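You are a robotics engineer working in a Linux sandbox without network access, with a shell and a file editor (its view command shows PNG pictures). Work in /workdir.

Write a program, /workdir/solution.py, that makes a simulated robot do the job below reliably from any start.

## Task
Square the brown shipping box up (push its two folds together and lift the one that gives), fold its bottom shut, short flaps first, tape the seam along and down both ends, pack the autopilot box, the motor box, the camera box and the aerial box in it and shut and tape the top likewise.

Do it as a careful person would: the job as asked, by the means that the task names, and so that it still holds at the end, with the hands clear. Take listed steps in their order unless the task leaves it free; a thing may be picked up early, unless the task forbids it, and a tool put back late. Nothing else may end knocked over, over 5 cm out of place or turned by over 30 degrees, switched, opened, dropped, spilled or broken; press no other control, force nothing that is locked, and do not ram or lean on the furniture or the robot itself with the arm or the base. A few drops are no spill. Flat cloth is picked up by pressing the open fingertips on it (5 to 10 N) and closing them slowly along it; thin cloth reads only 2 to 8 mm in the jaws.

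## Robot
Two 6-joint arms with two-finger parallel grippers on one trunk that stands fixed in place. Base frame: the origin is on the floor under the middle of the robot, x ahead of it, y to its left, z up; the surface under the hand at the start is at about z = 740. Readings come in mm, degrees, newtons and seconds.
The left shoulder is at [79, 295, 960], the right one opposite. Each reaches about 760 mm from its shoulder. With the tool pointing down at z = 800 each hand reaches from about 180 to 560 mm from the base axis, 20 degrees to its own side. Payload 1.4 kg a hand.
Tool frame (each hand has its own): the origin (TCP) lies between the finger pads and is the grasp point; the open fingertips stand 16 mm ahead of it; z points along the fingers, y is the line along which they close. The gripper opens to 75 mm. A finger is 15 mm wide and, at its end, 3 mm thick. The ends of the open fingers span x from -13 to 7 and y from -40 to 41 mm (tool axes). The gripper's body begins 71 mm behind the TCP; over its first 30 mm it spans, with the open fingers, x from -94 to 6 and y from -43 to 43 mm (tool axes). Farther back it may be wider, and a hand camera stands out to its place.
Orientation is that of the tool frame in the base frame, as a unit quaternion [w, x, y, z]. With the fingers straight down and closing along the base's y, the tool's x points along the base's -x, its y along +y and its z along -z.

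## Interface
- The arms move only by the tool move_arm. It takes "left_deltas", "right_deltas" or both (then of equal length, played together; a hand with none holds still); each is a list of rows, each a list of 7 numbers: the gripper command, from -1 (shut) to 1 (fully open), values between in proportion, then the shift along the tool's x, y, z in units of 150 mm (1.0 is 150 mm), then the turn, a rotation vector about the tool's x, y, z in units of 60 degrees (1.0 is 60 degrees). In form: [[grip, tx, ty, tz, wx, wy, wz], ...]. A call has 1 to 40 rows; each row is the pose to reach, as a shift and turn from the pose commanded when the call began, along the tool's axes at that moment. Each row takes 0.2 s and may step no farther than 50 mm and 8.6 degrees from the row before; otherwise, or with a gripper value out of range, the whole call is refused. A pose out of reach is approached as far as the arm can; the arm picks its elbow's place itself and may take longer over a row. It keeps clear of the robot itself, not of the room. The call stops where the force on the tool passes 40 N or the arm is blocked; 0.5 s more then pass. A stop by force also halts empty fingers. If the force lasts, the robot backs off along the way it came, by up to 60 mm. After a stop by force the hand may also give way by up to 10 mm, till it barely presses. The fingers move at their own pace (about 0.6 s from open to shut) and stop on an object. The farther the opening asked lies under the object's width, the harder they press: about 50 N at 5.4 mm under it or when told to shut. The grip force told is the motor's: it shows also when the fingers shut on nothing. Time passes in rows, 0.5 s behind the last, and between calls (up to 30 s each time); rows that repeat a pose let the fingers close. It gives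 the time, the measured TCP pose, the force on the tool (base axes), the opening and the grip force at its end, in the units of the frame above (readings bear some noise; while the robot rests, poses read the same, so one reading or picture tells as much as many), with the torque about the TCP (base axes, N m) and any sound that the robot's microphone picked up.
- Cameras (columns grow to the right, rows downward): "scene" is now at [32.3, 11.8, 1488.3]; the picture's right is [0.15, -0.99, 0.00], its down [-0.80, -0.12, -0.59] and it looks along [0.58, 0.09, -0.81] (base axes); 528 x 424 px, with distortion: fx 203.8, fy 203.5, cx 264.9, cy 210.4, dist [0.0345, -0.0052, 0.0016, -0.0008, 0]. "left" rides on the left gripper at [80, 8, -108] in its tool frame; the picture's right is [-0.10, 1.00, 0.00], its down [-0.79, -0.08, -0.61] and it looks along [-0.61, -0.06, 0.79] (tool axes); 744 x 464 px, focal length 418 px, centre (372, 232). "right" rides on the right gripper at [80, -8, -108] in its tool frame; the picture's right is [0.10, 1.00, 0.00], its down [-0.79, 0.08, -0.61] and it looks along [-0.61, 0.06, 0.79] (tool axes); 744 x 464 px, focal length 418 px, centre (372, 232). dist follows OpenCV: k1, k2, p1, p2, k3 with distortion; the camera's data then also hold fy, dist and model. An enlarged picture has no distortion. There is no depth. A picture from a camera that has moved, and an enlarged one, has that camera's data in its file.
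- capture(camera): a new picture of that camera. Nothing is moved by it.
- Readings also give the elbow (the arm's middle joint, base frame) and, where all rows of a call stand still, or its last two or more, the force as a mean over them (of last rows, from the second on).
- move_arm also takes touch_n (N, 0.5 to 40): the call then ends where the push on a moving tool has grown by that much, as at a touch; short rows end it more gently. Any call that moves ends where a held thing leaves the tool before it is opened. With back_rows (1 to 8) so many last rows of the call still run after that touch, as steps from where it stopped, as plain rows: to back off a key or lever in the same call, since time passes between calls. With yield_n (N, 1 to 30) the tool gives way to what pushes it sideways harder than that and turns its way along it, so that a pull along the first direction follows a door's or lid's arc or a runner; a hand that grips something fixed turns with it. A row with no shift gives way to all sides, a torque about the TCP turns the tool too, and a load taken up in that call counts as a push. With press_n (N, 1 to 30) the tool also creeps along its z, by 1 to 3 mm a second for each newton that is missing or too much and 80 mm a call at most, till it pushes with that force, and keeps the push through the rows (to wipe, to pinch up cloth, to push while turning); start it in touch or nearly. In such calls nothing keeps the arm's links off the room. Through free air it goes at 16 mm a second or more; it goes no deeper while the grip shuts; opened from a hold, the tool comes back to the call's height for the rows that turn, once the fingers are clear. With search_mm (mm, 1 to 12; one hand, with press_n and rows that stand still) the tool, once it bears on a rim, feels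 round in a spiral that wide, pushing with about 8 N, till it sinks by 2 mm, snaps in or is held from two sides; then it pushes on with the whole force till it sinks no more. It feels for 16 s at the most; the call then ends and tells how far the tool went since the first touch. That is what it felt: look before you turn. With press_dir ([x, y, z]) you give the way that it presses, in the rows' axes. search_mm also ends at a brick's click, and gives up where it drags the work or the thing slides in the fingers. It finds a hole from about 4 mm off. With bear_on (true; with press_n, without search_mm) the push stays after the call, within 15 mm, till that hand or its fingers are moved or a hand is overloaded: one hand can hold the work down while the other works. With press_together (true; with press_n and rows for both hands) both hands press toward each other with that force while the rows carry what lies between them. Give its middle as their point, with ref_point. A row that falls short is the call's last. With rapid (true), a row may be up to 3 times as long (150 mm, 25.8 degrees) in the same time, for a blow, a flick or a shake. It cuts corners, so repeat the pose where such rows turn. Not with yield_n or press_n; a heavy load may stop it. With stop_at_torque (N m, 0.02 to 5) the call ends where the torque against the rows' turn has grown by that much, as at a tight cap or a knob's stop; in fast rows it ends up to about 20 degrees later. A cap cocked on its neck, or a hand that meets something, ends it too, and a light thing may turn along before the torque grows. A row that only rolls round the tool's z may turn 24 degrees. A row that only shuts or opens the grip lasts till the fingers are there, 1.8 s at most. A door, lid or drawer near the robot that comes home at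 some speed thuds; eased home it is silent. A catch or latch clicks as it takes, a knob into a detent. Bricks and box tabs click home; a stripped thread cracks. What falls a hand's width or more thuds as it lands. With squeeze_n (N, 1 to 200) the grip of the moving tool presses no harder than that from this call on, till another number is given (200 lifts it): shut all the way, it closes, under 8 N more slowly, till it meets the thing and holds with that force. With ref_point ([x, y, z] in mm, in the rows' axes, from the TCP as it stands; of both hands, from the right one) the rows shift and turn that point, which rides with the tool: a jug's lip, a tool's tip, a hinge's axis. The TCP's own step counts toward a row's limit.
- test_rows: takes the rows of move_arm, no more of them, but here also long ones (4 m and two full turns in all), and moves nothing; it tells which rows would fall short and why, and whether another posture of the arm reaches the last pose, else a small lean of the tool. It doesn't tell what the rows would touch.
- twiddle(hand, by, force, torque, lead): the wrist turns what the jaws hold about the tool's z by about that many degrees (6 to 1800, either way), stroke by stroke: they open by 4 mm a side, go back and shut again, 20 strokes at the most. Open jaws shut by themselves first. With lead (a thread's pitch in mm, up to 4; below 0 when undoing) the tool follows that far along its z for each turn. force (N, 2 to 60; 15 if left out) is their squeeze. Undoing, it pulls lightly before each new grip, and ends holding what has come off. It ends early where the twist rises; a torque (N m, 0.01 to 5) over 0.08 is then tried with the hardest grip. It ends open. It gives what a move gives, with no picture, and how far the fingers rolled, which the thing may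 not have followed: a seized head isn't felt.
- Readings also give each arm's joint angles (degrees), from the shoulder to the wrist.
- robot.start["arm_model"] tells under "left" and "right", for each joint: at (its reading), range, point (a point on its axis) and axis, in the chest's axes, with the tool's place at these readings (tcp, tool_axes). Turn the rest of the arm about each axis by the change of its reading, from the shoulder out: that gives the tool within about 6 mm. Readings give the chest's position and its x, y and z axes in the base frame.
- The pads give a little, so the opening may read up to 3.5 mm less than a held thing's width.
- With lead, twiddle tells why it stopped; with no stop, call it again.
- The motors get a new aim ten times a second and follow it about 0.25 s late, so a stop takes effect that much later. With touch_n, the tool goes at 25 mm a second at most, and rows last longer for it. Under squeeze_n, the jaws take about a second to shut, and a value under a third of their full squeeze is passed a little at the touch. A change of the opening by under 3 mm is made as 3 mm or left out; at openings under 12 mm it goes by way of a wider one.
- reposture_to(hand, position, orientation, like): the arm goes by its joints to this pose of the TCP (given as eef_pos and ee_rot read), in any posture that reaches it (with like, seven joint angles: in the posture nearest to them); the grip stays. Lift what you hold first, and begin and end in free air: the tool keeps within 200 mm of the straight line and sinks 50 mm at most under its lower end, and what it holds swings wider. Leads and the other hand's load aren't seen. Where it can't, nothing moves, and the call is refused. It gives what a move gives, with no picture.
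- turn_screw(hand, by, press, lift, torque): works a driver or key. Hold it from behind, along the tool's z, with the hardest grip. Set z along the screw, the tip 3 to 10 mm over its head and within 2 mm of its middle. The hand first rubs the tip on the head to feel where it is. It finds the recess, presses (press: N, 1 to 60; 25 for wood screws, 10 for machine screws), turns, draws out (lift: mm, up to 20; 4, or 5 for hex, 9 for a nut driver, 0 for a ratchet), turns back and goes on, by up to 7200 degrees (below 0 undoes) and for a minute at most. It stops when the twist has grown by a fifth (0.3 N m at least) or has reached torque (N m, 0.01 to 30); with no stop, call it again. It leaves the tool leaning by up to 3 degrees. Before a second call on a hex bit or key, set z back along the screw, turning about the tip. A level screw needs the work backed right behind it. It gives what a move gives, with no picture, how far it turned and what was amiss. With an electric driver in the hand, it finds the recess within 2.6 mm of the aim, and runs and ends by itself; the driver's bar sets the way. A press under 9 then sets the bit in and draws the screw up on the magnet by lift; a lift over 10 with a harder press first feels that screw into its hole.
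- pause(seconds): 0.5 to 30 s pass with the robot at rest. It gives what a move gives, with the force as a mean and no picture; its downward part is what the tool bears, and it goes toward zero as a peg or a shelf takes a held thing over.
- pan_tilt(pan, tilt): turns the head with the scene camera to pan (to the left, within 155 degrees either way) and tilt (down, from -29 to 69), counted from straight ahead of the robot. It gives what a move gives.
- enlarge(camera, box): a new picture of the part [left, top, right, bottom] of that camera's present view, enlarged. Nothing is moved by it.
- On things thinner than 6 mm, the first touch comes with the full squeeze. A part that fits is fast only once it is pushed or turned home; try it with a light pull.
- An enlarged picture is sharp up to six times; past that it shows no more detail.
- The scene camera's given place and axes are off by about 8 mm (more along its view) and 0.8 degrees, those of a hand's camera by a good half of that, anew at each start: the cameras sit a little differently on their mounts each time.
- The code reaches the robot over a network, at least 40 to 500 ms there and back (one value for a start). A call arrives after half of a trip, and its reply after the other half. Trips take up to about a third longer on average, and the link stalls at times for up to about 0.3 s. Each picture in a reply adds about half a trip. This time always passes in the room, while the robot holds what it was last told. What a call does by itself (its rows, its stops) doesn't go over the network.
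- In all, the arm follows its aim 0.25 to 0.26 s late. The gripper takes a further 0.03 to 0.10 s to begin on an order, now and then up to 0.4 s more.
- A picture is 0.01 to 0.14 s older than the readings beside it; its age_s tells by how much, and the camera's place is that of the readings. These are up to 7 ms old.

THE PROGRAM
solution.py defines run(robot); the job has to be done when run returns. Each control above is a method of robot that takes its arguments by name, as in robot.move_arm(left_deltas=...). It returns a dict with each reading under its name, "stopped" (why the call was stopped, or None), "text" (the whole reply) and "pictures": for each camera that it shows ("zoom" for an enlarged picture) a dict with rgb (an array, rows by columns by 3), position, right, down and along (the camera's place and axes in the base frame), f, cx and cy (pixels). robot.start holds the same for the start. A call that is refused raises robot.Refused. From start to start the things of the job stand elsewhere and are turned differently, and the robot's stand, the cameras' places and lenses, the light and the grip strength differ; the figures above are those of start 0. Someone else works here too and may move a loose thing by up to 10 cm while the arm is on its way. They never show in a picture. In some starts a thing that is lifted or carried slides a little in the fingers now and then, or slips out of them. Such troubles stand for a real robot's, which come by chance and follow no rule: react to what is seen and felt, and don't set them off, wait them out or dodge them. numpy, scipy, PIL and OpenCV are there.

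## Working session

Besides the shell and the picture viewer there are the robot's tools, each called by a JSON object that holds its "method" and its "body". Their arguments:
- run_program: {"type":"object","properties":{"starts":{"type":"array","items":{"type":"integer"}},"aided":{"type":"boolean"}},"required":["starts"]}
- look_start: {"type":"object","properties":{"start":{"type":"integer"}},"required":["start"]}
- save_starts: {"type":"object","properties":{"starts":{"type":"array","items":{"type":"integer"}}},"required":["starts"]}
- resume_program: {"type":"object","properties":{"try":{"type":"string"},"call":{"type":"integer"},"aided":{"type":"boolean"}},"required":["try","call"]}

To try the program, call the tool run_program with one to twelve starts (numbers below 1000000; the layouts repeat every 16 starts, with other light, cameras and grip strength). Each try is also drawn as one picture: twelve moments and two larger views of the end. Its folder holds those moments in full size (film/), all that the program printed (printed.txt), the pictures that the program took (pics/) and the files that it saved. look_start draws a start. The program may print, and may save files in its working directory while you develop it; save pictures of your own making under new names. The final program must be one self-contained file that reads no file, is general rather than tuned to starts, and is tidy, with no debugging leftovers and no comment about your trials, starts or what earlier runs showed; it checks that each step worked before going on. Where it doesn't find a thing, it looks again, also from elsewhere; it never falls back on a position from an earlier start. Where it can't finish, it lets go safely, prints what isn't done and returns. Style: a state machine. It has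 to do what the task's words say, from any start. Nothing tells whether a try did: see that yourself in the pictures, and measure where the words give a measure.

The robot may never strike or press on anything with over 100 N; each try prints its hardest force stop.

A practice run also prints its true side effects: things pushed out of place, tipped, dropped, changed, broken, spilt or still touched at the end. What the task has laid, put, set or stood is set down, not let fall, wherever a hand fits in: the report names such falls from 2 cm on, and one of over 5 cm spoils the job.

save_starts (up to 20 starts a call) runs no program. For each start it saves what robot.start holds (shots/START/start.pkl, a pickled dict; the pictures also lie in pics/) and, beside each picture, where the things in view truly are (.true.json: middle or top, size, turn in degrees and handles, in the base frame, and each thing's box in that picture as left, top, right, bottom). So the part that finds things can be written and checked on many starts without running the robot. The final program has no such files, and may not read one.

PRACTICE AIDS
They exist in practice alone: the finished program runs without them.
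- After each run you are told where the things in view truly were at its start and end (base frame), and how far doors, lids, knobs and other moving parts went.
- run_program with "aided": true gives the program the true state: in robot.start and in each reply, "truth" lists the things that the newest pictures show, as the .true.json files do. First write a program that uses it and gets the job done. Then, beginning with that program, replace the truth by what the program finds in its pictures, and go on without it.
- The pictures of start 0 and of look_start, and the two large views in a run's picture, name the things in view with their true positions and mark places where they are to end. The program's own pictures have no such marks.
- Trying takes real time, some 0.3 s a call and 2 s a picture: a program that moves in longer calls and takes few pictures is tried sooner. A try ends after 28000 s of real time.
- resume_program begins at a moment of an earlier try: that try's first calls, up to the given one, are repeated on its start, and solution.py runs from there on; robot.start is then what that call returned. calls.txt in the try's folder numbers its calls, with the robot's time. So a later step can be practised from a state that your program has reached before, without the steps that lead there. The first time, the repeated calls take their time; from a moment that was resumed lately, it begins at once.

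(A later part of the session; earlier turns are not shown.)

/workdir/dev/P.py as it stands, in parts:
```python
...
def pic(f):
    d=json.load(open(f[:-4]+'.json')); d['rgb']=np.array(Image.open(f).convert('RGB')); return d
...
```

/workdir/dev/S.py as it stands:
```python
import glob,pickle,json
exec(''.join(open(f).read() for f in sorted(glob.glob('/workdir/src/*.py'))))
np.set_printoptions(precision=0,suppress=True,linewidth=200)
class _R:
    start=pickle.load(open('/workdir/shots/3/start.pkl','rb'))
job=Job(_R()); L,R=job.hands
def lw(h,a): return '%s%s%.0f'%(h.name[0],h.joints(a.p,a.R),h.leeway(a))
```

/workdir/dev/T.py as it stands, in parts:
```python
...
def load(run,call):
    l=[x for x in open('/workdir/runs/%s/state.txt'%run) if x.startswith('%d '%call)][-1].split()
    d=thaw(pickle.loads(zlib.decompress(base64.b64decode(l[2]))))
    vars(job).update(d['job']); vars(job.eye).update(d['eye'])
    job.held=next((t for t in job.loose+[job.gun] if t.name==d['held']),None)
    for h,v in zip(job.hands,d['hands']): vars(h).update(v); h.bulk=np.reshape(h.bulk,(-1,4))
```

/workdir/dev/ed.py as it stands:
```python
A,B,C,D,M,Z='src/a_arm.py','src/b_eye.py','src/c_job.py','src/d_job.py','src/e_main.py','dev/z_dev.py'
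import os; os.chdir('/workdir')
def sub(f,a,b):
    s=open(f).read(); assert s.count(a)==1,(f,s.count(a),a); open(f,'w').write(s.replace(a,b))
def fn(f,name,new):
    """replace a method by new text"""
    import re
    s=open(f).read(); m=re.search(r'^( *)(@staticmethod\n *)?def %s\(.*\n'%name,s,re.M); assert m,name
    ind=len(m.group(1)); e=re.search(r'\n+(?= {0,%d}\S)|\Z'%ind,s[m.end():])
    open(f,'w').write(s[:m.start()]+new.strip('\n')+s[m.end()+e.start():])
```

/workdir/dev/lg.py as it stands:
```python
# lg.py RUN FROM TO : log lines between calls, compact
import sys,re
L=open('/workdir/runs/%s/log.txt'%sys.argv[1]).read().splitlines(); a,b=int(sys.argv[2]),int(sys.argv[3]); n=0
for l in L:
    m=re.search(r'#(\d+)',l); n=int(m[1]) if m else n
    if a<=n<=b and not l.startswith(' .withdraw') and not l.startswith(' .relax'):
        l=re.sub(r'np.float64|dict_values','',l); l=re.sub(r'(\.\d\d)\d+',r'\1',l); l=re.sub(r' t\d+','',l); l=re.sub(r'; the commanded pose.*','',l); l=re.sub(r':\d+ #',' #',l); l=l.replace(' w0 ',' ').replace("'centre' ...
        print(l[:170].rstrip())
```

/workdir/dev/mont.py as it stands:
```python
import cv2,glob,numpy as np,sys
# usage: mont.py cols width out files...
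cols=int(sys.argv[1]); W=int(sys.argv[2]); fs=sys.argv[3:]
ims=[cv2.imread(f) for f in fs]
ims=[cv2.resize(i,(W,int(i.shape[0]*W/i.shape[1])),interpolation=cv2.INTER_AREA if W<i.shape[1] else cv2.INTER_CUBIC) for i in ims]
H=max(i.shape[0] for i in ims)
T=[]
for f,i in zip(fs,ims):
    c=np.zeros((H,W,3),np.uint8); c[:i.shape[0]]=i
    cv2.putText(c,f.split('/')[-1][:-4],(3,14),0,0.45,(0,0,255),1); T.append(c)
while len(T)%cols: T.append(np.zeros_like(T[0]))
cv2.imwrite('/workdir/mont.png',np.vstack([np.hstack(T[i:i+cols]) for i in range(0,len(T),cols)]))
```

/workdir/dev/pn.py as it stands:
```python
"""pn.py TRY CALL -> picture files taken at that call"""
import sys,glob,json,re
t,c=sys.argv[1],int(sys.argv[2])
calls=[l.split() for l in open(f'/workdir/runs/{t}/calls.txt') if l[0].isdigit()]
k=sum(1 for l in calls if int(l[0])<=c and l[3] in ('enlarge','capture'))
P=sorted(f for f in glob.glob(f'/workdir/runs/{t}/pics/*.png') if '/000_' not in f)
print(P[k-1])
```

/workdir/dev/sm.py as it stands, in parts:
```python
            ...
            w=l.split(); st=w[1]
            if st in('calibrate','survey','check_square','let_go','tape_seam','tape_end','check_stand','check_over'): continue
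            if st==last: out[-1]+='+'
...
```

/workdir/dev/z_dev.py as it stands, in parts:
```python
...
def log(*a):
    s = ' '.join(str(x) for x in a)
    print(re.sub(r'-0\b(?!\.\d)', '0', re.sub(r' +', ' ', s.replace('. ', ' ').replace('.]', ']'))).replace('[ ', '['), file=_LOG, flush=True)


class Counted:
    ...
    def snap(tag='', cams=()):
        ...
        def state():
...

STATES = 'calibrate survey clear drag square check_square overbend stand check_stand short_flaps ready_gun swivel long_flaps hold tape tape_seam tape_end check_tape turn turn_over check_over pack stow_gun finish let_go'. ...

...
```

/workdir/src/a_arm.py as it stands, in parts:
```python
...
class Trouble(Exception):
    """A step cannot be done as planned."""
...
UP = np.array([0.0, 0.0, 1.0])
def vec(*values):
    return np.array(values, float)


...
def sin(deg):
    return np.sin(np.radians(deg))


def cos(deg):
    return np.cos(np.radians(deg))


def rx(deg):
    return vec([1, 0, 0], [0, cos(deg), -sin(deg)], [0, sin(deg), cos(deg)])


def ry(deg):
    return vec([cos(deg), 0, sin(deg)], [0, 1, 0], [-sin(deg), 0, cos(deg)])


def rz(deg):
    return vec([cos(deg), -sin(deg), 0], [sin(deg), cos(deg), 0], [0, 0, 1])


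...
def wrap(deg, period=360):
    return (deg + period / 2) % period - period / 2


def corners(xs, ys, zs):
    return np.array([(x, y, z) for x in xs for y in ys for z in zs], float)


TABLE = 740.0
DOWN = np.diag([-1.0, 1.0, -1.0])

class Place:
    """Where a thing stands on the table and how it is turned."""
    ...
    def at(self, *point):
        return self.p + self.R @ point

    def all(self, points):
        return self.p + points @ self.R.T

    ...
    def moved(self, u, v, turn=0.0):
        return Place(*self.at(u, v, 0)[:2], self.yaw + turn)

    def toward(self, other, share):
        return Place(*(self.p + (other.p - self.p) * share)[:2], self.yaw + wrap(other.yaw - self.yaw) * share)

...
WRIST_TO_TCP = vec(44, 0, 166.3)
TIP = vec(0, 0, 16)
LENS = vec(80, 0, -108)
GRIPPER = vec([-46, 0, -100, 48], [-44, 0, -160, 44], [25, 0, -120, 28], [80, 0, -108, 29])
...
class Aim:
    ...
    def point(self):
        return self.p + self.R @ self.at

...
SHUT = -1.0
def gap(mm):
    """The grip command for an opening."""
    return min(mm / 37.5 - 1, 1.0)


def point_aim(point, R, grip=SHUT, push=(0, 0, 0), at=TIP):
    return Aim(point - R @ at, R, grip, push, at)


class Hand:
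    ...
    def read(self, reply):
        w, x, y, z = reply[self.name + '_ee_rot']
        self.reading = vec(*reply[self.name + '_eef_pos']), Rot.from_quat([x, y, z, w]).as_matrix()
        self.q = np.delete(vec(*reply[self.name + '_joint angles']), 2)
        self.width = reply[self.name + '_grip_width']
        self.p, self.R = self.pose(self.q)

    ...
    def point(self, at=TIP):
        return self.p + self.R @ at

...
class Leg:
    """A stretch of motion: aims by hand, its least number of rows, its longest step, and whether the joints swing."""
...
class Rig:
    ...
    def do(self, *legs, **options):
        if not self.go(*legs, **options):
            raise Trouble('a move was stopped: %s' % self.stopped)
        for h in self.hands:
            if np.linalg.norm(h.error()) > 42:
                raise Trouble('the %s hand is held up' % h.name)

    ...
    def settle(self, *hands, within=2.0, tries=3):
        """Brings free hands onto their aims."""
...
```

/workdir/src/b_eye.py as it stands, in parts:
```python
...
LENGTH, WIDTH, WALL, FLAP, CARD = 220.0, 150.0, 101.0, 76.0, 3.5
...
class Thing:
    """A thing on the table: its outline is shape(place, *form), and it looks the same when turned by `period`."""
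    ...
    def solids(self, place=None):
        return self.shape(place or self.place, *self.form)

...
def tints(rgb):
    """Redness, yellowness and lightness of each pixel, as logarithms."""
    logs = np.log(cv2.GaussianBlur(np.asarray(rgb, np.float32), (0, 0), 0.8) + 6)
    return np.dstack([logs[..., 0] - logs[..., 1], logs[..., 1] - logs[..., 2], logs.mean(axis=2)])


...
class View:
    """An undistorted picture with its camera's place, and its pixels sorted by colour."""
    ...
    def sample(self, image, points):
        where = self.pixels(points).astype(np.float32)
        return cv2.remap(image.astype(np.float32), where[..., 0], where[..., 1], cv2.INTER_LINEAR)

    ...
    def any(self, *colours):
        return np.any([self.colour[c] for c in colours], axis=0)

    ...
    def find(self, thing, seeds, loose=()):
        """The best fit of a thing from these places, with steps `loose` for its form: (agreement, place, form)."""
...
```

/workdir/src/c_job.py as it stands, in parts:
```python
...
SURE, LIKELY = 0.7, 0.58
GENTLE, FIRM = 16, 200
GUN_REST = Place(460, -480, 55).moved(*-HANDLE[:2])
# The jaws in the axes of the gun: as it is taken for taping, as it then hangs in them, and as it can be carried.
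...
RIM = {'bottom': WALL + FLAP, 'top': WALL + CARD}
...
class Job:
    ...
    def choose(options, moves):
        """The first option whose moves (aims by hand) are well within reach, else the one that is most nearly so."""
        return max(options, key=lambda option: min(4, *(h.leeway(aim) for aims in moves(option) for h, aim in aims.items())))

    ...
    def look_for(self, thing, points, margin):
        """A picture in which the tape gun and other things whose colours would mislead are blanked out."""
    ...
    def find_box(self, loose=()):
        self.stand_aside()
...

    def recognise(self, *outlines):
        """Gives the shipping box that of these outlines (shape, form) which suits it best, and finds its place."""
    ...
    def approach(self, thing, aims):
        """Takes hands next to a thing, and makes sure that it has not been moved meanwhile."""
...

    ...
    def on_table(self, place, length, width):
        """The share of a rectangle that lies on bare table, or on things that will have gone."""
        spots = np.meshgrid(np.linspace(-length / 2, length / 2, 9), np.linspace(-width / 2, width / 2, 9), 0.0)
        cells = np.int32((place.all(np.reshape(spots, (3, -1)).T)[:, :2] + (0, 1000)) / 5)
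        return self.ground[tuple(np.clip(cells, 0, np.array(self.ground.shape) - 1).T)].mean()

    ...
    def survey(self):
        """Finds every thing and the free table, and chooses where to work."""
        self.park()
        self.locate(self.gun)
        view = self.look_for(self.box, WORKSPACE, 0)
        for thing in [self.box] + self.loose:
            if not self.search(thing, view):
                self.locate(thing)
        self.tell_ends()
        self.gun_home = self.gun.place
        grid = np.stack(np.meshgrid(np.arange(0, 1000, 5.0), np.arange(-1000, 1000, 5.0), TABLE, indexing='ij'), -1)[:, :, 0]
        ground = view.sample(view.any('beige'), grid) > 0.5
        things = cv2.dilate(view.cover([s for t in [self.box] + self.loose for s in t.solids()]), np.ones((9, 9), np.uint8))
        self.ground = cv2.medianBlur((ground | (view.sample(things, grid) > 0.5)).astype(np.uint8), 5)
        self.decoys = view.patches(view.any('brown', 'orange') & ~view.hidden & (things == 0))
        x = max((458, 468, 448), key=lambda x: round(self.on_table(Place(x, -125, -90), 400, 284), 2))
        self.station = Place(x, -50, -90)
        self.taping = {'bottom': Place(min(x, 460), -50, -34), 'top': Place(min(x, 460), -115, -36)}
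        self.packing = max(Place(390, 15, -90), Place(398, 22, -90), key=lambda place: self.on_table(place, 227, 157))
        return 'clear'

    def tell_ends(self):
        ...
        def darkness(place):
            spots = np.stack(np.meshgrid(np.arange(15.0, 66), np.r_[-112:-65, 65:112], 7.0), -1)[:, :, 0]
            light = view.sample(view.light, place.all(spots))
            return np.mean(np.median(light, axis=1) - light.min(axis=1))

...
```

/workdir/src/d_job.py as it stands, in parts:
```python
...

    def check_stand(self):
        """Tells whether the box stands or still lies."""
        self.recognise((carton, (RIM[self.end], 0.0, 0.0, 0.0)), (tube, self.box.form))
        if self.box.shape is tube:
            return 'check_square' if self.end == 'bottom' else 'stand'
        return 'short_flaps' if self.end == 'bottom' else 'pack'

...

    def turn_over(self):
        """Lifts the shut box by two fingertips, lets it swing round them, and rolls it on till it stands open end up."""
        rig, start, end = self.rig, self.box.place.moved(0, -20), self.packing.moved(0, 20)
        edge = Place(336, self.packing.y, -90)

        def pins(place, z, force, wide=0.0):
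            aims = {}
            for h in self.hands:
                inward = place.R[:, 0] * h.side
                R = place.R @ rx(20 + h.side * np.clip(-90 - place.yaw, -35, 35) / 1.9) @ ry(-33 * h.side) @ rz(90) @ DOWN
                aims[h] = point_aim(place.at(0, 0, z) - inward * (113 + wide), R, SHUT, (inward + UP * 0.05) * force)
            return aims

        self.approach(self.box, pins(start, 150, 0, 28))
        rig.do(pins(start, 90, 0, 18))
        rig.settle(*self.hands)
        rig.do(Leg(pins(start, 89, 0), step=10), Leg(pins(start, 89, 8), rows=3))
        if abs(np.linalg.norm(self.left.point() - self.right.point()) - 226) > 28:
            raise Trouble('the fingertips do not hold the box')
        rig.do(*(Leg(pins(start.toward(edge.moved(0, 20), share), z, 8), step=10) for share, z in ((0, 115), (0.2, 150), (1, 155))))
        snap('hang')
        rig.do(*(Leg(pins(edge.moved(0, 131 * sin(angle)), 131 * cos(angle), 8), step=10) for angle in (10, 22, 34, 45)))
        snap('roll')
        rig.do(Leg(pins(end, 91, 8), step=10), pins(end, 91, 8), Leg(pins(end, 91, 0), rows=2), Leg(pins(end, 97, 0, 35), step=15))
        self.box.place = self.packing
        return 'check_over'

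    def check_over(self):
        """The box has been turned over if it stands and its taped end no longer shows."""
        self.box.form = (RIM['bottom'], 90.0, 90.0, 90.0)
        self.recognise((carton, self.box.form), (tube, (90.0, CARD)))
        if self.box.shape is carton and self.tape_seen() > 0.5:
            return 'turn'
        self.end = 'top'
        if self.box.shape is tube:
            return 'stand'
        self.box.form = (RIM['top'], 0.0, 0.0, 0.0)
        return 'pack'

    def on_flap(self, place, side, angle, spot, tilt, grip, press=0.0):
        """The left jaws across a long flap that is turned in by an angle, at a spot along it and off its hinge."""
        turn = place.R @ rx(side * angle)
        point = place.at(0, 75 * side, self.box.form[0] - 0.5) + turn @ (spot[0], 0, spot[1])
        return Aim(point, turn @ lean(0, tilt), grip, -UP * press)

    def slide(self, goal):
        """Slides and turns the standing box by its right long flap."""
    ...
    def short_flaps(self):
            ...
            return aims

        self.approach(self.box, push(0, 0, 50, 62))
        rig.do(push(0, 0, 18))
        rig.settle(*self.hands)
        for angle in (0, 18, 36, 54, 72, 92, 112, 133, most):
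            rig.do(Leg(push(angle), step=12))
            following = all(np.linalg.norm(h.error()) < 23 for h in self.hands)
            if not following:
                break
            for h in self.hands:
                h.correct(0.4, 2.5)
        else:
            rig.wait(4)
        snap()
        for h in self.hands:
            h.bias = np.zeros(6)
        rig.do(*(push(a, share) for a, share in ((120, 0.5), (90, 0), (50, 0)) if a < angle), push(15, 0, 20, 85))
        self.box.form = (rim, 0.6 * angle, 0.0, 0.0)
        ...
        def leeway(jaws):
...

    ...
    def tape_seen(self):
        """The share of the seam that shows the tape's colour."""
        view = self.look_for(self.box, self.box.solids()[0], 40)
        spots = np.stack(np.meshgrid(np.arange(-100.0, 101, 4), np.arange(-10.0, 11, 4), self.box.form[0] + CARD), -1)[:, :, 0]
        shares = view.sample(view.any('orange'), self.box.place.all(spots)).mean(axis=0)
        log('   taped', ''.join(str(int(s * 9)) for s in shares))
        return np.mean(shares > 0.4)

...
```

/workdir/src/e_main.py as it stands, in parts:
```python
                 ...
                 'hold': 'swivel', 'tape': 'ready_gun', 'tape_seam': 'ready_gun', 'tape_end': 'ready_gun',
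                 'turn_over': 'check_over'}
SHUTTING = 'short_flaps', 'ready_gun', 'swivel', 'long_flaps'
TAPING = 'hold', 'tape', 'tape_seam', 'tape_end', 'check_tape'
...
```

```bash
cd /workdir; a=$(python3 dev/pn.py 078_start19 382); b=$(python3 dev/pn.py 085_start19 378); c=$(python3 dev/pn.py 085_start23 398); d=$(python3 dev/pn.py 085_start24 343);  e=$(python3 dev/pn.py 085_start26 456); f=$(python3 dev/pn.py 085_start28 418); echo $a $b $c $d $e $f; python3 dev/mont.py 3 420 $a $b $c $d $e $f; cat dev/T.py dev/P.py
```

```text
/workdir/runs/085_start19/pics/422_zoom.png /workdir/runs/085_start23/pics/443_zoom.png /workdir/runs/085_start24/pics/383_zoom.png /workdir/runs/085_start26/pics/502_zoom.png /workdir/runs/085_start28/pics/464_zoom.png
exec(open('/workdir/dev/P.py').read())
import base64,zlib
_s=open('/workdir/dev/z_dev.py').read()
exec(_s[_s.index('def thaw'):_s.index('def dump')])
def load(run,call):
    l=[x for x in open('/workdir/runs/%s/state.txt'%run) if x.startswith('%d '%call)][-1].split()
    d=thaw(pickle.loads(zlib.decompress(base64.b64decode(l[2]))))
    vars(job).update(d['job']); vars(job.eye).update(d['eye'])
    job.held=next((t for t in job.loose+[job.gun] if t.name==d['held']),None)
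    for h,v in zip(job.hands,d['hands']): vars(h).update(v); h.bulk=np.reshape(h.bulk,(-1,4))
exec(open('/workdir/dev/S.py').read())
from PIL import Image
np.set_printoptions(precision=1)
def pic(f):
    d=json.load(open(f[:-4]+'.json')); d['rgb']=np.array(Image.open(f).convert('RGB')); return d
def draw(v,d,solids,out='/workdir/mont.png'):
    im=d['rgb'].copy()
    for s in solids: cv2.polylines(im,[cv2.convexHull(np.int32(v.pixels(s)))],True,(255,0,255),1)
    Image.fromarray(im).save(out)Traceback (most recent call last):
  File "/workdir/dev/pn.py", line 7, in <module>
    print(P[k-1])
          ~^^^^^
IndexError: list index out of range
```

View /workdir/mont.png

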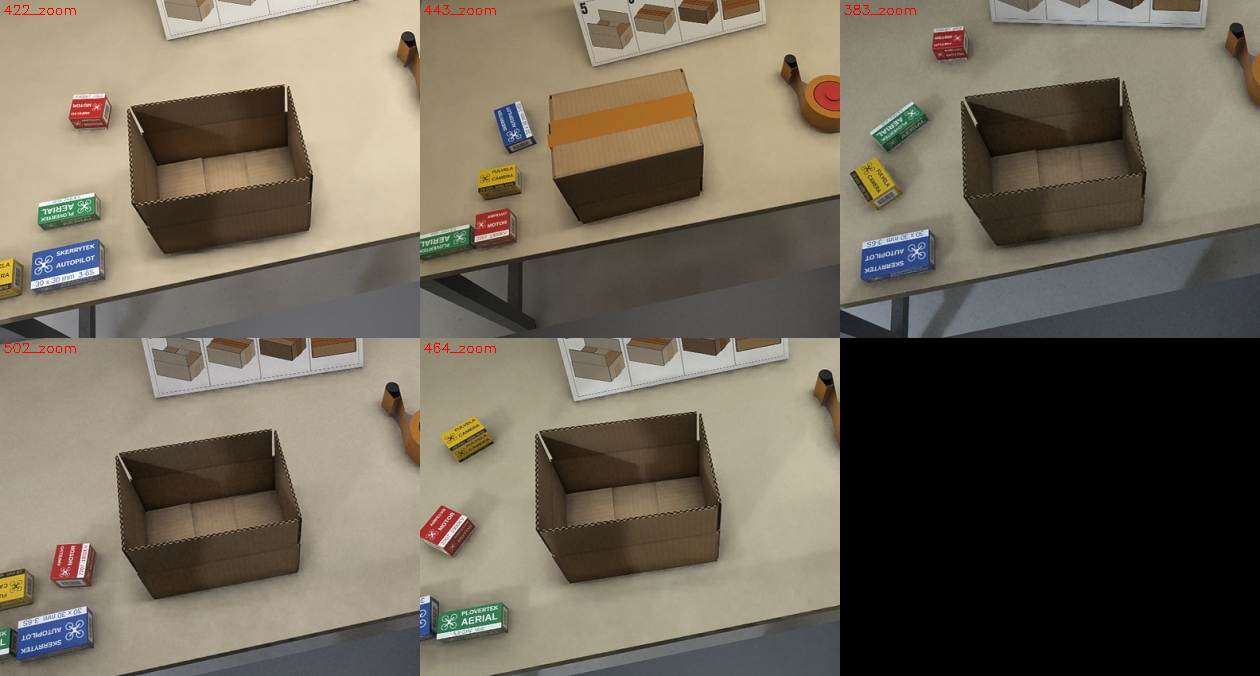

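```bash
cd /workdir; cat dev/pn.py; ls runs/078_start19/pics/*zoom.png | tail -12 | tr '\n' ' '; grep -n "outlines\|check_over\|== " runs/078_start19/log.txt | tail -12 | cut -c1-150; grep -n "see #38[0-9]" runs/078_start19/log.txt | cut -c1-170
```

```text
"""pn.py TRY CALL -> picture files taken at that call"""
import sys,glob,json,re
t,c=sys.argv[1],int(sys.argv[2])
calls=[l.split() for l in open(f'/workdir/runs/{t}/calls.txt') if l[0].isdigit()]
k=sum(1 for l in calls if int(l[0])<=c and l[3] in ('enlarge','capture'))
P=sorted(f for f in glob.glob(f'/workdir/runs/{t}/pics/*.png') if '/000_' not in f)
print(P[k-1])
runs/078_start19/pics/602_zoom.png runs/078_start19/pics/605_zoom.png runs/078_start19/pics/614_zoom.png runs/078_start19/pics/617_zoom.png runs/078_start19/pics/630_zoom.png runs/078_start19/pics/633_zoom.png runs/078_start19/pics/641_zoom.png runs/078_start19/pics/644_zoom.png runs/078_start19/pics/651_zoom.png runs/078_start19/pics/653_zoom.png runs/078_start19/pics/661_zoom.png runs/078_start19/pics/665_zoom.png 209:== pack #516 t864
210:== short_flaps #516 t864
227:== swivel #536 t897
235:== swivel #545 t919
238:== long_flaps #547 t924
253:== let_go #567 t962
258:== swivel #571 t968
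261:== long_flaps #574 t976
274:== let_go #589 t1006
278:== swivel #592 t1010
281:== long_flaps #594 t1013
294:== end #610 t1043
99: see #383 shipping ok [0.93] (491 14 -88) [92 4] err(-1 -6 1) front_t=4 leftW=88 left_b=94
102: see #385 shipping NO [0.94] (491 14 -88) [92 4] err(-1 -6 1) back_b=90 front_b=90 front_t=4 leftW=88 left_b=94 right_b=91
```

```bash
cd /workdir; head -3 runs/078_start19/calls.txt; grep -n "enlarge" runs/078_start19/calls.txt | awk '$1+0>0' | sed -n 1,400p | grep -E ":(38[0-5]) " ; head -2 runs/078_start19/state.txt | cut -c1-30; ls runs/078_start19/pics/*zoom.png | head -30 | xargs -n1 basename | tr '\n' ' '
```

```text
1 1.4 s pan_tilt
2 1.7 s capture
3 4.0 s move_arm
382:382 630.1 s enlarge
383:383 630.7 s enlarge
385:385 634.4 s enlarge
227 hold eJztnQdYFEcbxwFRELti7
239 tape eJztnQdYFEcbxwFREbti7
269_zoom.png 271_zoom.png 279_zoom.png 282_zoom.png 284_zoom.png 391_zoom.png 406_zoom.png 407_zoom.png 409_zoom.png 411_zoom.png 414_zoom.png 416_zoom.png 424_zoom.png 426_zoom.png 430_zoom.png 431_zoom.png 433_zoom.png 451_zoom.png 452_zoom.png 454_zoom.png 456_zoom.png 466_zoom.png 467_zoom.png 475_zoom.png 479_zoom.png 484_zoom.png 487_zoom.png 490_zoom.png 491_zoom.png 505_zoom.png 
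```

```bash
cd /workdir; cat > /tmp/t1.py <<'E'
exec(open('/workdir/dev/T.py').read())
import subprocess
cases=[('078_start19',None,'runs/078_start19/pics/430_zoom.png')]+[(r,c,None) for r,c in (('085_start19',378),('085_start23',398),('085_start24',343),('085_start26',456),('085_start28',418),('085_start21',362))]
for r,c,f in cases:
    f=f or subprocess.check_output(['python3','dev/pn.py',r,str(c)]).decode().strip()
    calls=[int(l.split()[0]) for l in open(f'runs/{r}/state.txt') if l.split()[1]=='check_over']
    load(r,min(calls,key=lambda k:abs(k-(c or 382))))
    d=pic(f); v=View(d,job.eye.tints['scene'],job.eye.shift,job.eye.twist)
    out=[]
    for shape,form in ((carton,(RIM['top'],0.,0.,0.)),(carton,(RIM['bottom'],90.,90.,90.)),(tube,(90.,CARD))):
        b=Thing('b','brown',shape,form,180); b.place=job.box.place
        seeds=[s for s in job.seeds(b,v) if abs(wrap(s.yaw-b.place.yaw))<50]
        a,p,_=v.find(b,seeds+[b.place])
        spots=np.stack(np.meshgrid(np.arange(-80.,81,8),np.arange(15.,61,5),177),-1)[:,:,0]
        out.append('%.2f (%.0f %.0f %.0f) light %.2f'%(a,p.x,p.y,p.yaw,np.median(v.sample(v.light,p.all(spots)))))
    print(r,f[-12:],*out,sep=' | ')
E
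python3 /tmp/t1.py
```

```text
078_start19 | 430_zoom.png | 0.85 (443 16 -88) light -0.08 | 0.85 (443 17 -89) light -0.08 | 0.94 (492 18 -89) light 0.03
085_start19 | 422_zoom.png | 0.90 (377 15 -90) light -1.27 | 0.90 (379 14 -92) light -1.23 | 0.83 (420 12 -92) light -0.10
085_start23 | 443_zoom.png | 0.82 (428 16 -88) light -0.28 | 0.83 (430 16 -88) light -0.28 | 0.84 (476 20 -87) light -0.09
085_start24 | 383_zoom.png | 0.87 (373 14 -92) light -1.12 | 0.87 (373 12 -92) light -1.12 | 0.85 (416 10 -92) light -0.29
085_start26 | 502_zoom.png | 0.90 (380 12 -90) light -1.16 | 0.91 (381 11 -90) light -1.13 | 0.78 (426 12 -89) light 0.03
085_start28 | 464_zoom.png | 0.87 (389 19 -92) light -1.05 | 0.86 (389 18 -92) light -1.06 | 0.82 (436 17 -91) light -0.04
085_start21 | 407_zoom.png | 0.85 (428 16 -88) light -0.22 | 0.87 (429 15 -88) light -0.23 | 0.84 (476 18 -88) light -0.17
```

```bash
cd /workdir; cat > /tmp/t2.py <<'E'
exec(open('/workdir/dev/S.py').read())
def pins(place,z,pitch,roll,wide=0):
    out={}
    for h in job.hands:
        inward=place.R[:,0]*h.side
        R=place.R@rx(pitch+h.side*np.clip(-90-place.yaw,-35,35)/1.9)@ry(-33*h.side)@rz(90+roll*h.side)@DOWN
        out[h]=point_aim(place.at(0,0,z)-inward*(113+wide),R,SHUT,at=vec(7,0,16))
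    return out
for name,pl,zs in (('start-63',Place(440,-60,-63),((150,28),(89,0))),('start-55',Place(440,-60,-55),((150,28),(89,0))),('start-90',Place(390,15,-90),((150,28),(89,0))),('lying',Place(455,15,-90),((150,28),(74,0))),('hang',Place(356,15,-90),((155,0),(129,0))),('roll',Place(430,15,-90),((93,0),)),('end',Place(412,15,-90),((91,0),(97,35)))):
    for roll in (0,15):
        print(name,roll,' '.join('%d:%d/%d'%(p,*(min(h.leeway(pins(pl,z,p,roll,w)[h]) for z,w in zs) for h in job.hands)) for p in (-10,0,10,20,30,40,50)))
E
python3 /tmp/t2.py
```

```text
start-63 0 -10:28/-15 0:32/0 10:36/7 20:40/14 30:44/22 40:43/29 50:38/29
start-63 15 -10:30/-14 0:34/-2 10:38/6 20:42/13 30:45/20 40:40/27 50:35/28
start-55 0 -10:35/-15 0:38/-9 10:41/3 20:43/9 30:46/16 40:42/23 50:39/22
start-55 15 -10:35/-14 0:35/-9 10:36/2 20:37/8 30:38/14 40:39/21 50:36/21
start-90 0 -10:18/18 0:24/24 10:31/31 20:38/38 30:41/42 40:31/33 50:22/24
start-90 15 -10:19/19 0:25/25 10:32/32 20:39/39 30:40/41 40:31/32 50:22/24
lying 0 -10:5/5 0:12/12 10:19/19 20:27/26 30:35/34 40:42/42 50:36/38
lying 15 -10:6/6 0:13/13 10:20/20 20:27/27 30:35/35 40:42/42 50:37/38
hang 0 -10:24/23 0:30/29 10:36/36 20:43/43 30:37/39 40:28/29 50:19/21
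hang 15 -10:25/24 0:31/30 10:37/37 20:44/44 30:36/37 40:27/29 50:18/20
roll 0 -10:13/13 0:20/20 10:28/27 20:35/34 30:43/42 40:41/42 50:31/33
roll 15 -10:14/14 0:21/20 10:28/28 20:36/35 30:43/43 40:41/42 50:32/33
end 0 -10:17/16 0:24/23 10:31/30 20:39/38 30:46/46 40:36/36 50:26/27
end 15 -10:17/17 0:24/24 10:31/31 20:39/39 30:46/46 40:36/36 50:27/27
```

```bash
cd /workdir; python3 - <<'E'
exec(open('/workdir/dev/ed.py').read())
fn(D,'check_stand','''    def check_stand(self):
        """Tells whether the box stands or still lies."""
        self.recognise((carton, (RIM['bottom'], 0.0, 0.0, 0.0)), (tube, self.box.form))
        return 'check_square' if self.box.shape is tube else 'short_flaps'
''')
fn(D,'turn_over','''    def turn_over(self):
        """Lifts the shut box by two fingertips, lets it swing round them, and rolls it on till it stands open end up."""
        back, height, ahead = (36, 74, 0) if self.box.shape is tube else (23, 89, 23)
        rig, start, end = self.rig, self.box.place.moved(0, -back), self.packing.moved(0, ahead)
        edge = Place(336, self.packing.y, -90)

        def pins(place, z, pitch, force=PINNING, wide=0.0):
            aims = {}
            for h in self.hands:
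                inward, skew = place.R[:, 0] * h.side, h.side * np.clip(-90 - place.yaw, -35, 35) / 1.9
                R = place.R @ rx(pitch + skew) @ ry(-33 * h.side) @ rz(90 + 15 * h.side) @ DOWN
                aims[h] = point_aim(place.at(0, 0, z) - inward * (113 + wide), R, SHUT, (inward + UP * 0.06) * force, CORNER)
            return Leg(aims, step=10 if force else 25)

        self.approach(self.box, pins(start, 150, 38, 0, 28).aims)
        rig.do(pins(start, height, 38, 0, 18))
        rig.settle(*self.hands)
        rig.do(Leg(pins(start, height, 38, 0).aims, step=10), Leg(pins(start, height, 38).aims, rows=3))
        if abs(np.linalg.norm(self.left.point(CORNER) - self.right.point(CORNER)) - 226) > 28:
            raise Trouble('the fingertips do not hold the box')
        rig.do(pins(start, height + 26, 38), pins(start.toward(edge.moved(0, 20), 0.2), 150, 25), pins(edge.moved(0, 20), 155, 3))
        snap('hang')
        rig.do(*(pins(edge.moved(0, 132 * sin(angle)), 132 * cos(angle), 3 - angle / 8) for angle in (10, 22, 34, 45)))
        snap('roll')
        rig.do(pins(end, height + 2, 0), pins(end, height + 2, 0), Leg(pins(end, height + 2, 0, 0).aims, rows=2),
               Leg(pins(end, height + 8, 0, 0, 35).aims, step=15))
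        self.box.place = self.packing
        return 'check_over'
''')
fn(D,'check_over','''    def check_over(self):
        """The box has been turned over if its shady inside shows. Else it shows its tape, or it lies on a wall."""
        upright = RIM['top'], 0.0, 0.0, 0.0
        self.recognise((carton, (RIM['bottom'], 90.0, 90.0, 90.0)))
        if self.tape_seen() > 0.5:
            return 'turn'
        view = self.look_for(self.box, self.box.solids()[0], 40)
        light = np.median(view.sample(view.light, self.box.place.all(grid(range(-80, 81, 8), range(15, 61, 5), RIM['bottom']))))
        log('   inside', light)
        if light > -0.55:
            self.recognise((carton, upright), (tube, (90.0, CARD)))
        if self.box.shape is tube:
            return 'turn_over'
        self.end, self.box.form = 'top', upright
        return 'pack'
''')
sub(A,'''TABLE = 740.0
''','''def grid(xs, ys, z):
    return corners(xs, ys, (z,)).reshape(len(xs), len(ys), 3)


TABLE = 740.0
''')
sub(A,"TIP = vec(0, 0, 16)\n","TIP, CORNER = vec(0, 0, 16), vec(7, 0, 16)\n")
sub(C,"GENTLE, FIRM = 16, 200\n","GENTLE, FIRM, PINNING = 16, 200, 7.0\n")
sub(D,"""        spots = np.stack(np.meshgrid(np.arange(-100.0, 101, 4), np.arange(-10.0, 11, 4), self.box.form[0] + CARD), -1)[:, :, 0]
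        shares = view.sample(view.any('orange'), self.box.place.all(spots)).mean(axis=0)""","""        spots = grid(range(-100, 101, 4), range(-10, 11, 4), self.box.form[0] + CARD)
        shares = view.sample(view.any('orange'), self.box.place.all(spots)).mean(axis=1)""")
sub(C,"""        grid = np.stack(np.meshgrid(np.arange(0, 1000, 5.0), np.arange(-1000, 1000, 5.0), TABLE, indexing='ij'), -1)[:, :, 0]
        ground = view.sample(view.any('beige'), grid) > 0.5""","""        cells = grid(range(0, 1000, 5), range(-1000, 1000, 5), TABLE)
        ground = view.sample(view.any('beige'), cells) > 0.5""")
sub(C,"view.sample(things, grid)","view.sample(things, cells)")
sub(C,"""            spots = np.stack(np.meshgrid(np.arange(15.0, 66), np.r_[-112:-65, 65:112], 7.0), -1)[:, :, 0]
            light = view.sample(view.light, place.all(spots))
            return np.mean(np.median(light, axis=1) - light.min(axis=1))""","""            light = view.sample(view.light, place.all(grid(range(15, 66), np.r_[-112:-65, 65:112], 7)))
            return np.mean(np.median(light, axis=0) - light.min(axis=0))""")
sub(C,"""        spots = np.meshgrid(np.linspace(-length / 2, length / 2, 9), np.linspace(-width / 2, width / 2, 9), 0.0)
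        cells = np.int32((place.all(np.reshape(spots, (3, -1)).T)[:, :2] + (0, 1000)) / 5)""","""        spots = corners(np.linspace(-length / 2, length / 2, 9), np.linspace(-width / 2, width / 2, 9), (0,))
        cells = np.int32((place.all(spots)[:, :2] + (0, 1000)) / 5)""")
E
python3 dev/lg.py 085_start26 545 583 | cut -c1-250
```

```text
 .pack #546 L[432 -28 760] e[0 1 5] r0 F[-1 2 4] w35
 snap #547 in back_b=90 front_b=90 front_t=3 leftW=88 left_b=90 right_b=90 {[466, 23, 792.0], 'yaw': -88, 'tilt': 90}
 .pack #549 L[399 -23 936] e[-2 2 -9] r1 F[1 0 -1] w20
 snap #550 out back_b=90 front_b=90 front_t=3 leftW=88 right_b=90 {[466, 23, 792.0], 'yaw': -88, 'tilt': 90}
 items {'aut': (array([-47., 39., 22]), -4), 'mot': (array([-3., -30., 24]), 1), 'cam': (array([66., -38., 25]), 5), 'aer': (array([53., 40., 22]), 5)}
== pack #551
== short_flaps #551
 see #553 shipping ok [0.93] (386 17 -86) [104 -3 0 0] err(-2 -3 2) front_t=3 leftW=88 left_b=90
 .short_flaps #554 L[398 175 901] e[0 0 -2] r0 F[3 2 2] R[420 -139 900] e[0 0 -2] r0 F[-2 0 0]
 see #555 shipping NO [0.92] (386 17 -86) [104 -3 0 0] err(-2 -3 2) front_b=90 front_t=3 leftW=88 left_b=90 right_b=90
 .short_flaps #556 L[400 143 899] e[-1 -1 -1] r1 F[0 0 1] R[416 -107 895] e[-2 0 -4] r1 F[3 -1 1]
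 .short_flaps #560 L[401 130 898] e[-1 1 -2] r1 F[1 2 1] R[417 -94 899] e[0 -2 0] r0 F[2 -1 0]
 .short_flaps #561 L[400 130 883] e[-3 19 -14] r5 F[-3 7 -1] R[423 -93 893] e[7 -19 -5] r4 F[-2 -7 0]
 snap #562 front_b=90 front_t=3 leftW=88 left_b=90 right_b=90 {[466, 22, 792.0], 'yaw': -88, 'tilt': 90}
 .short_flaps #563 L[403 125 926] e[1 2 -2] r1 F[0 0 -1] R[417 -90 924] e[0 -3 -4] r1 F[1 1 -2]
!! Trouble a short flap does not follow the finger [('short_flaps', 1485)]
== let_go #563
 .draw_back #565 L[391 161 972] e[0 0 -1] r0 F[0 -1 -3]
 .draw_back #566 R[410 -127 970] e[0 -1 -3] r0 F[0 0 -1]
== short_flaps #566
 see #568 shipping ok [0.8] (386 18 -86) [104 14 0 0] err(-2 -2 2) front_t=3 leftW=88 left_b=90
 .short_flaps #569 L[398 177 900] e[-2 1 -2] r1 F[1 0 1] R[417 -139 900] e[-3 -1 -2] r0 F[0 0 1]
 see #570 shipping NO [0.8] (386 18 -86) [104 14 0 0] err(-2 -2 2) front_b=90 front_t=3 leftW=88 left_b=90 right_b=90
 .short_flaps #571 L[400 144 898] e[-2 -1 -2] r0 F[0 1 0] R[414 -106 898] e[-3 0 -2] r0 F[1 -1 1]
 .short_flaps #575 L[402 131 899] e[-1 1 0] r0 F[0 2 0] R[418 -93 901] e[2 -1 2] r0 F[0 -2 0]
 .short_flaps #576 L[408 130 891] e[4 19 -7] r4 F[-3 7 0] R[422 -92 890] e[6 -18 -7] r5 F[-2 -7 -1]
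 .short_flaps #577 L[407 130 877] e[2 36 -13] r8 F[-5 19 6] R[424 -92 881] e[10 -35 -9] r7 F[-2 -18 6]
 snap #578 front_b=90 front_t=3 leftW=88 left_b=90 right_b=90 {[467, 23, 792.0], 'yaw': -88, 'tilt': 90}
 .short_flaps #579 L[403 125 928] e[0 1 0] r0 F[-2 -1 -1] R[416 -89 926] e[0 -3 -1] r1 F[-2 0 -1]
!! Trouble a short flap does not follow the finger [('short_flaps', 1485)]
== let_go #579
 .draw_back #581 L[393 162 974] e[1 1 -2] r0 F[1 -1 -2]
 .draw_back #582 R[409 -126 971] e[0 0 -3] r0 F[0 2 -2]
== short_flaps #582
```

```bash
cd /workdir; for s in 19 24 28 26; do echo $s; awk '/== short_flaps/{n++} n==2' runs/085_start$s/log.txt | grep -m1 "see" | cut -c1-150;  awk '/== short_flaps/{n++} n==2' runs/085_start$s/log.txt | sed -n 7,10p | cut -c1-130; done; python3 dev/mont.py 2 640 $(python3 dev/pn.py 085_start26 578) $(python3 dev/pn.py 085_start26 553); python3 - <<'E'
import json,glob
for f in sorted(glob.glob('/workdir/runs/085_start26/*'))[:12]: print(f)
E
```

```text
19
 see #479 shipping ok [0.9] (395 16 -97) [104 -2 0 0] err(-2 -6 2) leftW=87 left_b=90
 .short_flaps:1471 #484 t811 L[433 123 901] e[1 0 1] r0 F[2 2 0] w0 R[405 -96 901] e[1 1 2] r1 F[-2 -2 0] w0 
 .short_flaps:1471 #485 t812 L[434 110 898] e[4 5 1] r1 F[0 5 1] w0 R[409 -85 895] e[3 -7 -2] r1 F[-2 -5 1] w0 
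 .short_flaps:1471 #486 t813 L[430 91 890] e[2 3 0] r1 F[-2 4 0] w0 R[409 -69 887] e[1 -7 -3] r2 F[-3 -5 2] w0 
 .short_flaps:1471 #487 t814 L[427 75 877] e[1 1 -1] r1 F[-1 4 4] w0 R[410 -53 875] e[0 -5 -3] r1 F[-1 -5 2] w0 
24
 see #455 shipping ok [0.91] (390 19 -87) [104 -3 0 0] err(-1 -4 2) leftW=88 left_b=90
 .short_flaps:1471 #460 t664 L[406 133 896] e[-2 1 -4] r1 F[-4 2 0] w0 R[417 -91 899] e[-1 0 -1] r0 F[0 -2 1] w0 
 .short_flaps:1471 #461 t665 L[410 119 896] e[2 6 -2] r1 F[-2 4 0] w0 R[420 -80 895] e[2 -8 -3] r1 F[-2 -4 0] w0 
 .short_flaps:1471 #462 t666 L[409 101 887] e[0 5 -3] r1 F[-2 5 2] w0 R[418 -62 887] e[1 -7 -3] r2 F[0 -6 1] w0 
 .short_flaps:1471 #463 t667 L[409 87 875] e[-1 4 -3] r1 F[-3 5 2] w0 R[416 -47 874] e[0 -6 -3] r1 F[-2 -5 2] w0 
28
 see #510 shipping ok [0.9] (399 17 -93) [104 -4 0 0] err(-2 -1 1) leftW=89 left_b=90
 .short_flaps:1471 #516 t744 L[429 128 900] e[0 2 0] r0 F[3 1 0] w0 R[419 -95 904] e[3 0 5] r1 F[-3 -2 0] w0 
 .short_flaps:1471 #517 t745 L[428 115 898] e[1 7 1] r1 F[2 4 1] w0 R[418 -84 896] e[2 -6 -2] r2 F[-2 -6 1] w0 
 .short_flaps:1471 #518 t746 L[426 94 890] e[0 3 0] r1 F[-1 4 2] w0 R[418 -67 887] e[1 -7 -3] r1 F[-1 -5 1] w0 
 .short_flaps:1471 #519 t747 L[425 79 876] e[-1 2 -1] r1 F[-1 4 2] w0 R[418 -53 875] e[0 -6 -3] r1 F[0 -5 3] w0 
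26
 see #553 shipping ok [0.93] (386 17 -86) [104 -3 0 0] err(-2 -3 2) front_t=3 leftW=88 left_b=90
 .short_flaps:1471 #560 t790 L[401 130 898] e[-1 1 -2] r1 F[1 2 1] w0 R[417 -94 899] e[0 -2 0] r0 F[2 -1 0] w0 
 .short_flaps:1471 #561 t790 L[400 130 883] e[-3 19 -14] r5 F[-3 7 -1] w0 R[423 -93 893] e[7 -19 -5] r4 F[-2 -7 0] w0 
 snap #562 front_b=90 front_t=3 leftW=88 left_b=90 right_b=90 {'centre': [466.0, 22.0, 792.0], 'yaw': -88.0, 'tilt': 90}
 .short_flaps:1482 #563 t792 L[403 125 926] e[1 2 -2] r1 F[0 0 -1] w0 R[417 -90 924] e[0 -3 -4] r1 F[1 1 -2] w0 
/workdir/runs/085_start26/cal.pkl
/workdir/runs/085_start26/calls.txt
/workdir/runs/085_start26/film
/workdir/runs/085_start26/film.png
/workdir/runs/085_start26/log.txt
/workdir/runs/085_start26/pics
/workdir/runs/085_start26/printed.txt
/workdir/runs/085_start26/solution.py
/workdir/runs/085_start26/state.txt
```

View /workdir/mont.png

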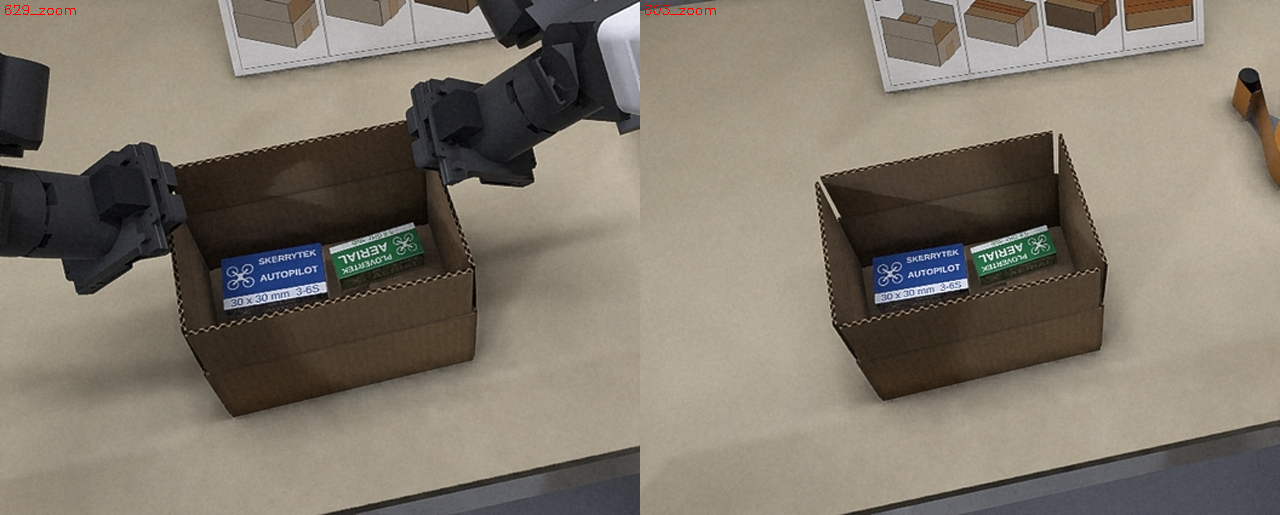

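```bash
cd /workdir; python3 - <<'E'
exec(open('/workdir/dev/ed.py').read())
fn(D,'slide','''    def slide(self, goal, side=-1, bend=0.0):
        """Slides and turns the standing box by a long flap, or bends that flap while bearing down on it."""
        h, rig, start = self.left, self.rig, self.box.place

        def pinch(tilt, share, grip, up=0.0):
            angle, press = self.box.form[2] + bend * share, 8 * bool(bend and share and grip == SHUT)
            return {h: self.on_flap(start.toward(goal, share), side, angle, (-30, 56 + up), tilt, grip, press)}

        tilt = self.choose((40, 46, 52, 58, 34), lambda tilt: [pinch(tilt, s, SHUT, up) for s in (0, 1) for up in (0, 72)])
        pinch = partial(pinch, tilt)
        self.approach(self.box, pinch(0, gap(50), 62))
        rig.do(Leg(pinch(0, gap(50)), step=20))
        rig.settle(h, tries=2)
        rig.do(Leg(pinch(0, SHUT), rows=4), *(Leg(pinch(share, SHUT, 2), step=15) for share in (0.3, 0.6, 1)), pinch(1, SHUT))
        rig.settle(h, tries=2)
        rig.do(Leg(pinch(1, gap(46)), rows=3), pinch(1, gap(46), 72))
        self.box.place = goal

    def spread(self):
        """Bends the long flaps out a little: one that leans in is in the way of the short flaps."""
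        for side in (-1, 1):
            self.slide(self.find_box(), side, -20)
        return 'short_flaps'
''')
sub(D,"""        if not following:
            raise Trouble('a short flap does not follow the finger')
        return 'ready_gun'""","""        return 'ready_gun' if following else 'spread'""")
sub(M,"SHUTTING = 'short_flaps', ","SHUTTING = 'short_flaps', 'spread', ")
sub(Z,"short_flaps ready_gun","short_flaps spread ready_gun")
E
python3 dev/lg.py 085_start28 69 135 | cut -c1-220
```

```text
 .drag #69 L[365 13 789] e[-3 -2 -1] r1 F[0 1 -1] R[546 -264 790] e[-2 1 0] r0 F[0 0 -2]
== drag #69
 see #71 shipping ok [0.9] (456 -51 270) [2 76] err(0 -1 -1)
== square #71
 .square #72 L[449 76 784] e[-3 -1 4] r0 F[-6 1 1] R[454 -334 779] e[-1 1 -1] r0 F[-5 0 1]
 see #73 shipping NO [0.9] (456 -51 270) [2 76] err(0 -1 -1)
 .square #74 L[448 74 755] e[-3 -2 1] r0 F[0 0 1] R[455 -335 755] e[0 0 1] r0 F[0 0 0]
 .square #77 L[450 79 738] e[-1 3 1] r1 F[-2 2 8] R[453 -334 739] e[-2 1 2] r0 F[-1 0 9]
 .square #79 L[449 76 739] e[-3 -3 1] r1 F[-2 4 8] R[450 -294 740] e[-4 3 -1] r1 F[4 -7 2]
 .square #80 L[448 76 739] e[-3 -4 1] r1 F[0 7 10] R[451 -291 752] e[-3 6 -3] r1 F[2 -11 -1]
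 .square #83 L[448 74 739] e[-3 -6 1] r2 F[-3 15 15] R[451 -286 757] e[-3 11 -1] r2 F[0 -22 0]
 .square #84 L[448 76 739] e[-3 -3 1] r2 F[-2 8 10] R[454 -286 791] e[-1 4 1] r2 F[-1 -12 0]
 .square #85 L[451 87 738] e[-1 7 1] r1 F[-2 5 10] R[453 -244 889] e[0 -111 20] r19 F[4 -21 11]
!! Trouble the right hand is held up [('square', 1266), ('do', 398)]
== let_go #85
 .draw_back #87 L[448 112 791] e[-3 -2 -4] r1 F[0 -1 -2]
 .draw_back #88 R[451 -240 913] e[-2 0 -1] r0 F[-3 -2 -1]
== check_square #88
 outlines [(0.9), (0.7), (0.6), (0.67), (0.58)]
 see #91 shipping ok [0.92] (452 -17 271) [4 76] err(-2 0 -1)
== drag #91
 see #93 shipping ok [0.9] (455 -17 271) [2 76] err(1 0 -1)
 .drag #94 L[452 45 786] e[-1 -2 1] r1 F[-5 3 0] R[459 -232 787] e[0 0 2] r0 F[-4 -1 0]
 see #95 shipping NO [0.89] (455 -17 271) [2 76] err(1 0 -1)
 .drag #96 L[456 15 784] e[-2 0 -6] r1 F[0 0 0] R[457 -267 789] e[-1 -2 -1] r1 F[-2 0 0]
== drag #96
 see #98 shipping ok [0.9] (463 -52 268) [2 76] err(1 -1 -1)
== square #98
 .square #99 L[464 74 779] e[0 -1 -1] r0 F[-5 1 1] R[449 -335 781] e[0 0 1] r0 F[-5 0 0]
 see #100 shipping NO [0.9] (463 -52 268) [2 76] err(1 -1 -1)
 .square #101 L[463 73 752] e[0 -2 -2] r0 F[0 0 0] R[448 -334 755] e[-1 2 1] r0 F[0 1 1]
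 .square #105 L[460 80 738] e[-4 4 1] r1 F[-4 1 9] R[451 -334 739] e[1 1 2] r0 F[-4 1 8]
 .square #107 L[458 77 739] e[-6 -3 1] r1 F[0 2 8] R[456 -293 743] e[5 4 3] r1 F[-4 -8 1]
 .square #108 L[459 77 739] e[-5 -2 1] r1 F[1 7 10] R[458 -289 757] e[7 8 2] r2 F[3 -10 -1]
 .square #111 L[458 77 739] e[-5 -2 1] r1 F[-3 16 12] R[461 -282 762] e[10 15 5] r4 F[2 -20 0]
 .square #112 L[459 80 739] e[-4 1 1] r1 F[0 8 10] R[458 -281 792] e[7 8 2] r3 F[0 -9 0]
 .square #113 L[462 95 740] e[-1 15 1] r1 F[1 5 7] R[459 -236 890] e[2 -104 20] r17 F[-4 -22 8]
!! Trouble the right hand is held up [('square', 1266), ('do', 398)]
== let_go #113
 .draw_back #115 L[461 122 796] e[-3 0 -1] r1 F[0 -1 -2]
 .draw_back #116 R[457 -233 912] e[-2 0 -2] r0 F[-3 -1 0]
== check_square #116
 outlines [(0.9), (0.7), (0.59), (0.64), (0.57)]
 see #119 shipping ok [0.92] (461 2 268) [6 76] err(-3 2 -1)
== drag #119
 see #121 shipping ok [0.89] (464 1 268) [2 76] err(0 1 -1)
 .drag #122 L[468 65 788] e[2 -1 3] r0 F[-3 2 0] R[458 -213 785] e[1 1 0] r0 F[-2 -1 2]
 see #123 shipping NO [0.89] (464 1 268) [2 76] err(0 1 -1)
 .drag #124 L[458 14 788] e[0 -1 -2] r1 F[3 -3 -1] R[456 -266 788] e[-2 -1 -2] r1 F[0 0 -1]
== drag #124
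 see #126 shipping ok [0.9] (458 -50 270) [2 76] err(0 0 -1)
== square #126
 .square #127 L[457 76 779] e[3 -1 -1] r0 F[-4 1 0] R[454 -332 779] e[0 2 -1] r0 F[-5 0 1]
 see #128 shipping NO [0.9] (458 -50 270) [2 76] err(0 0 -1)
 .square #129 L[457 75 753] e[3 -2 -1] r0 F[1 0 1] R[453 -331 752] e[-1 3 -2] r0 F[-1 -1 2]
 .square #133 L[452 83 739] e[-2 6 2] r2 F[-4 2 6] R[455 -335 739] e[1 -1 2] r0 F[0 0 7]
 .square #135 L[451 82 739] e[-3 -1 1] r1 F[-1 3 5] R[456 -287 744] e[2 6 3] r2 F[3 -7 0]
```

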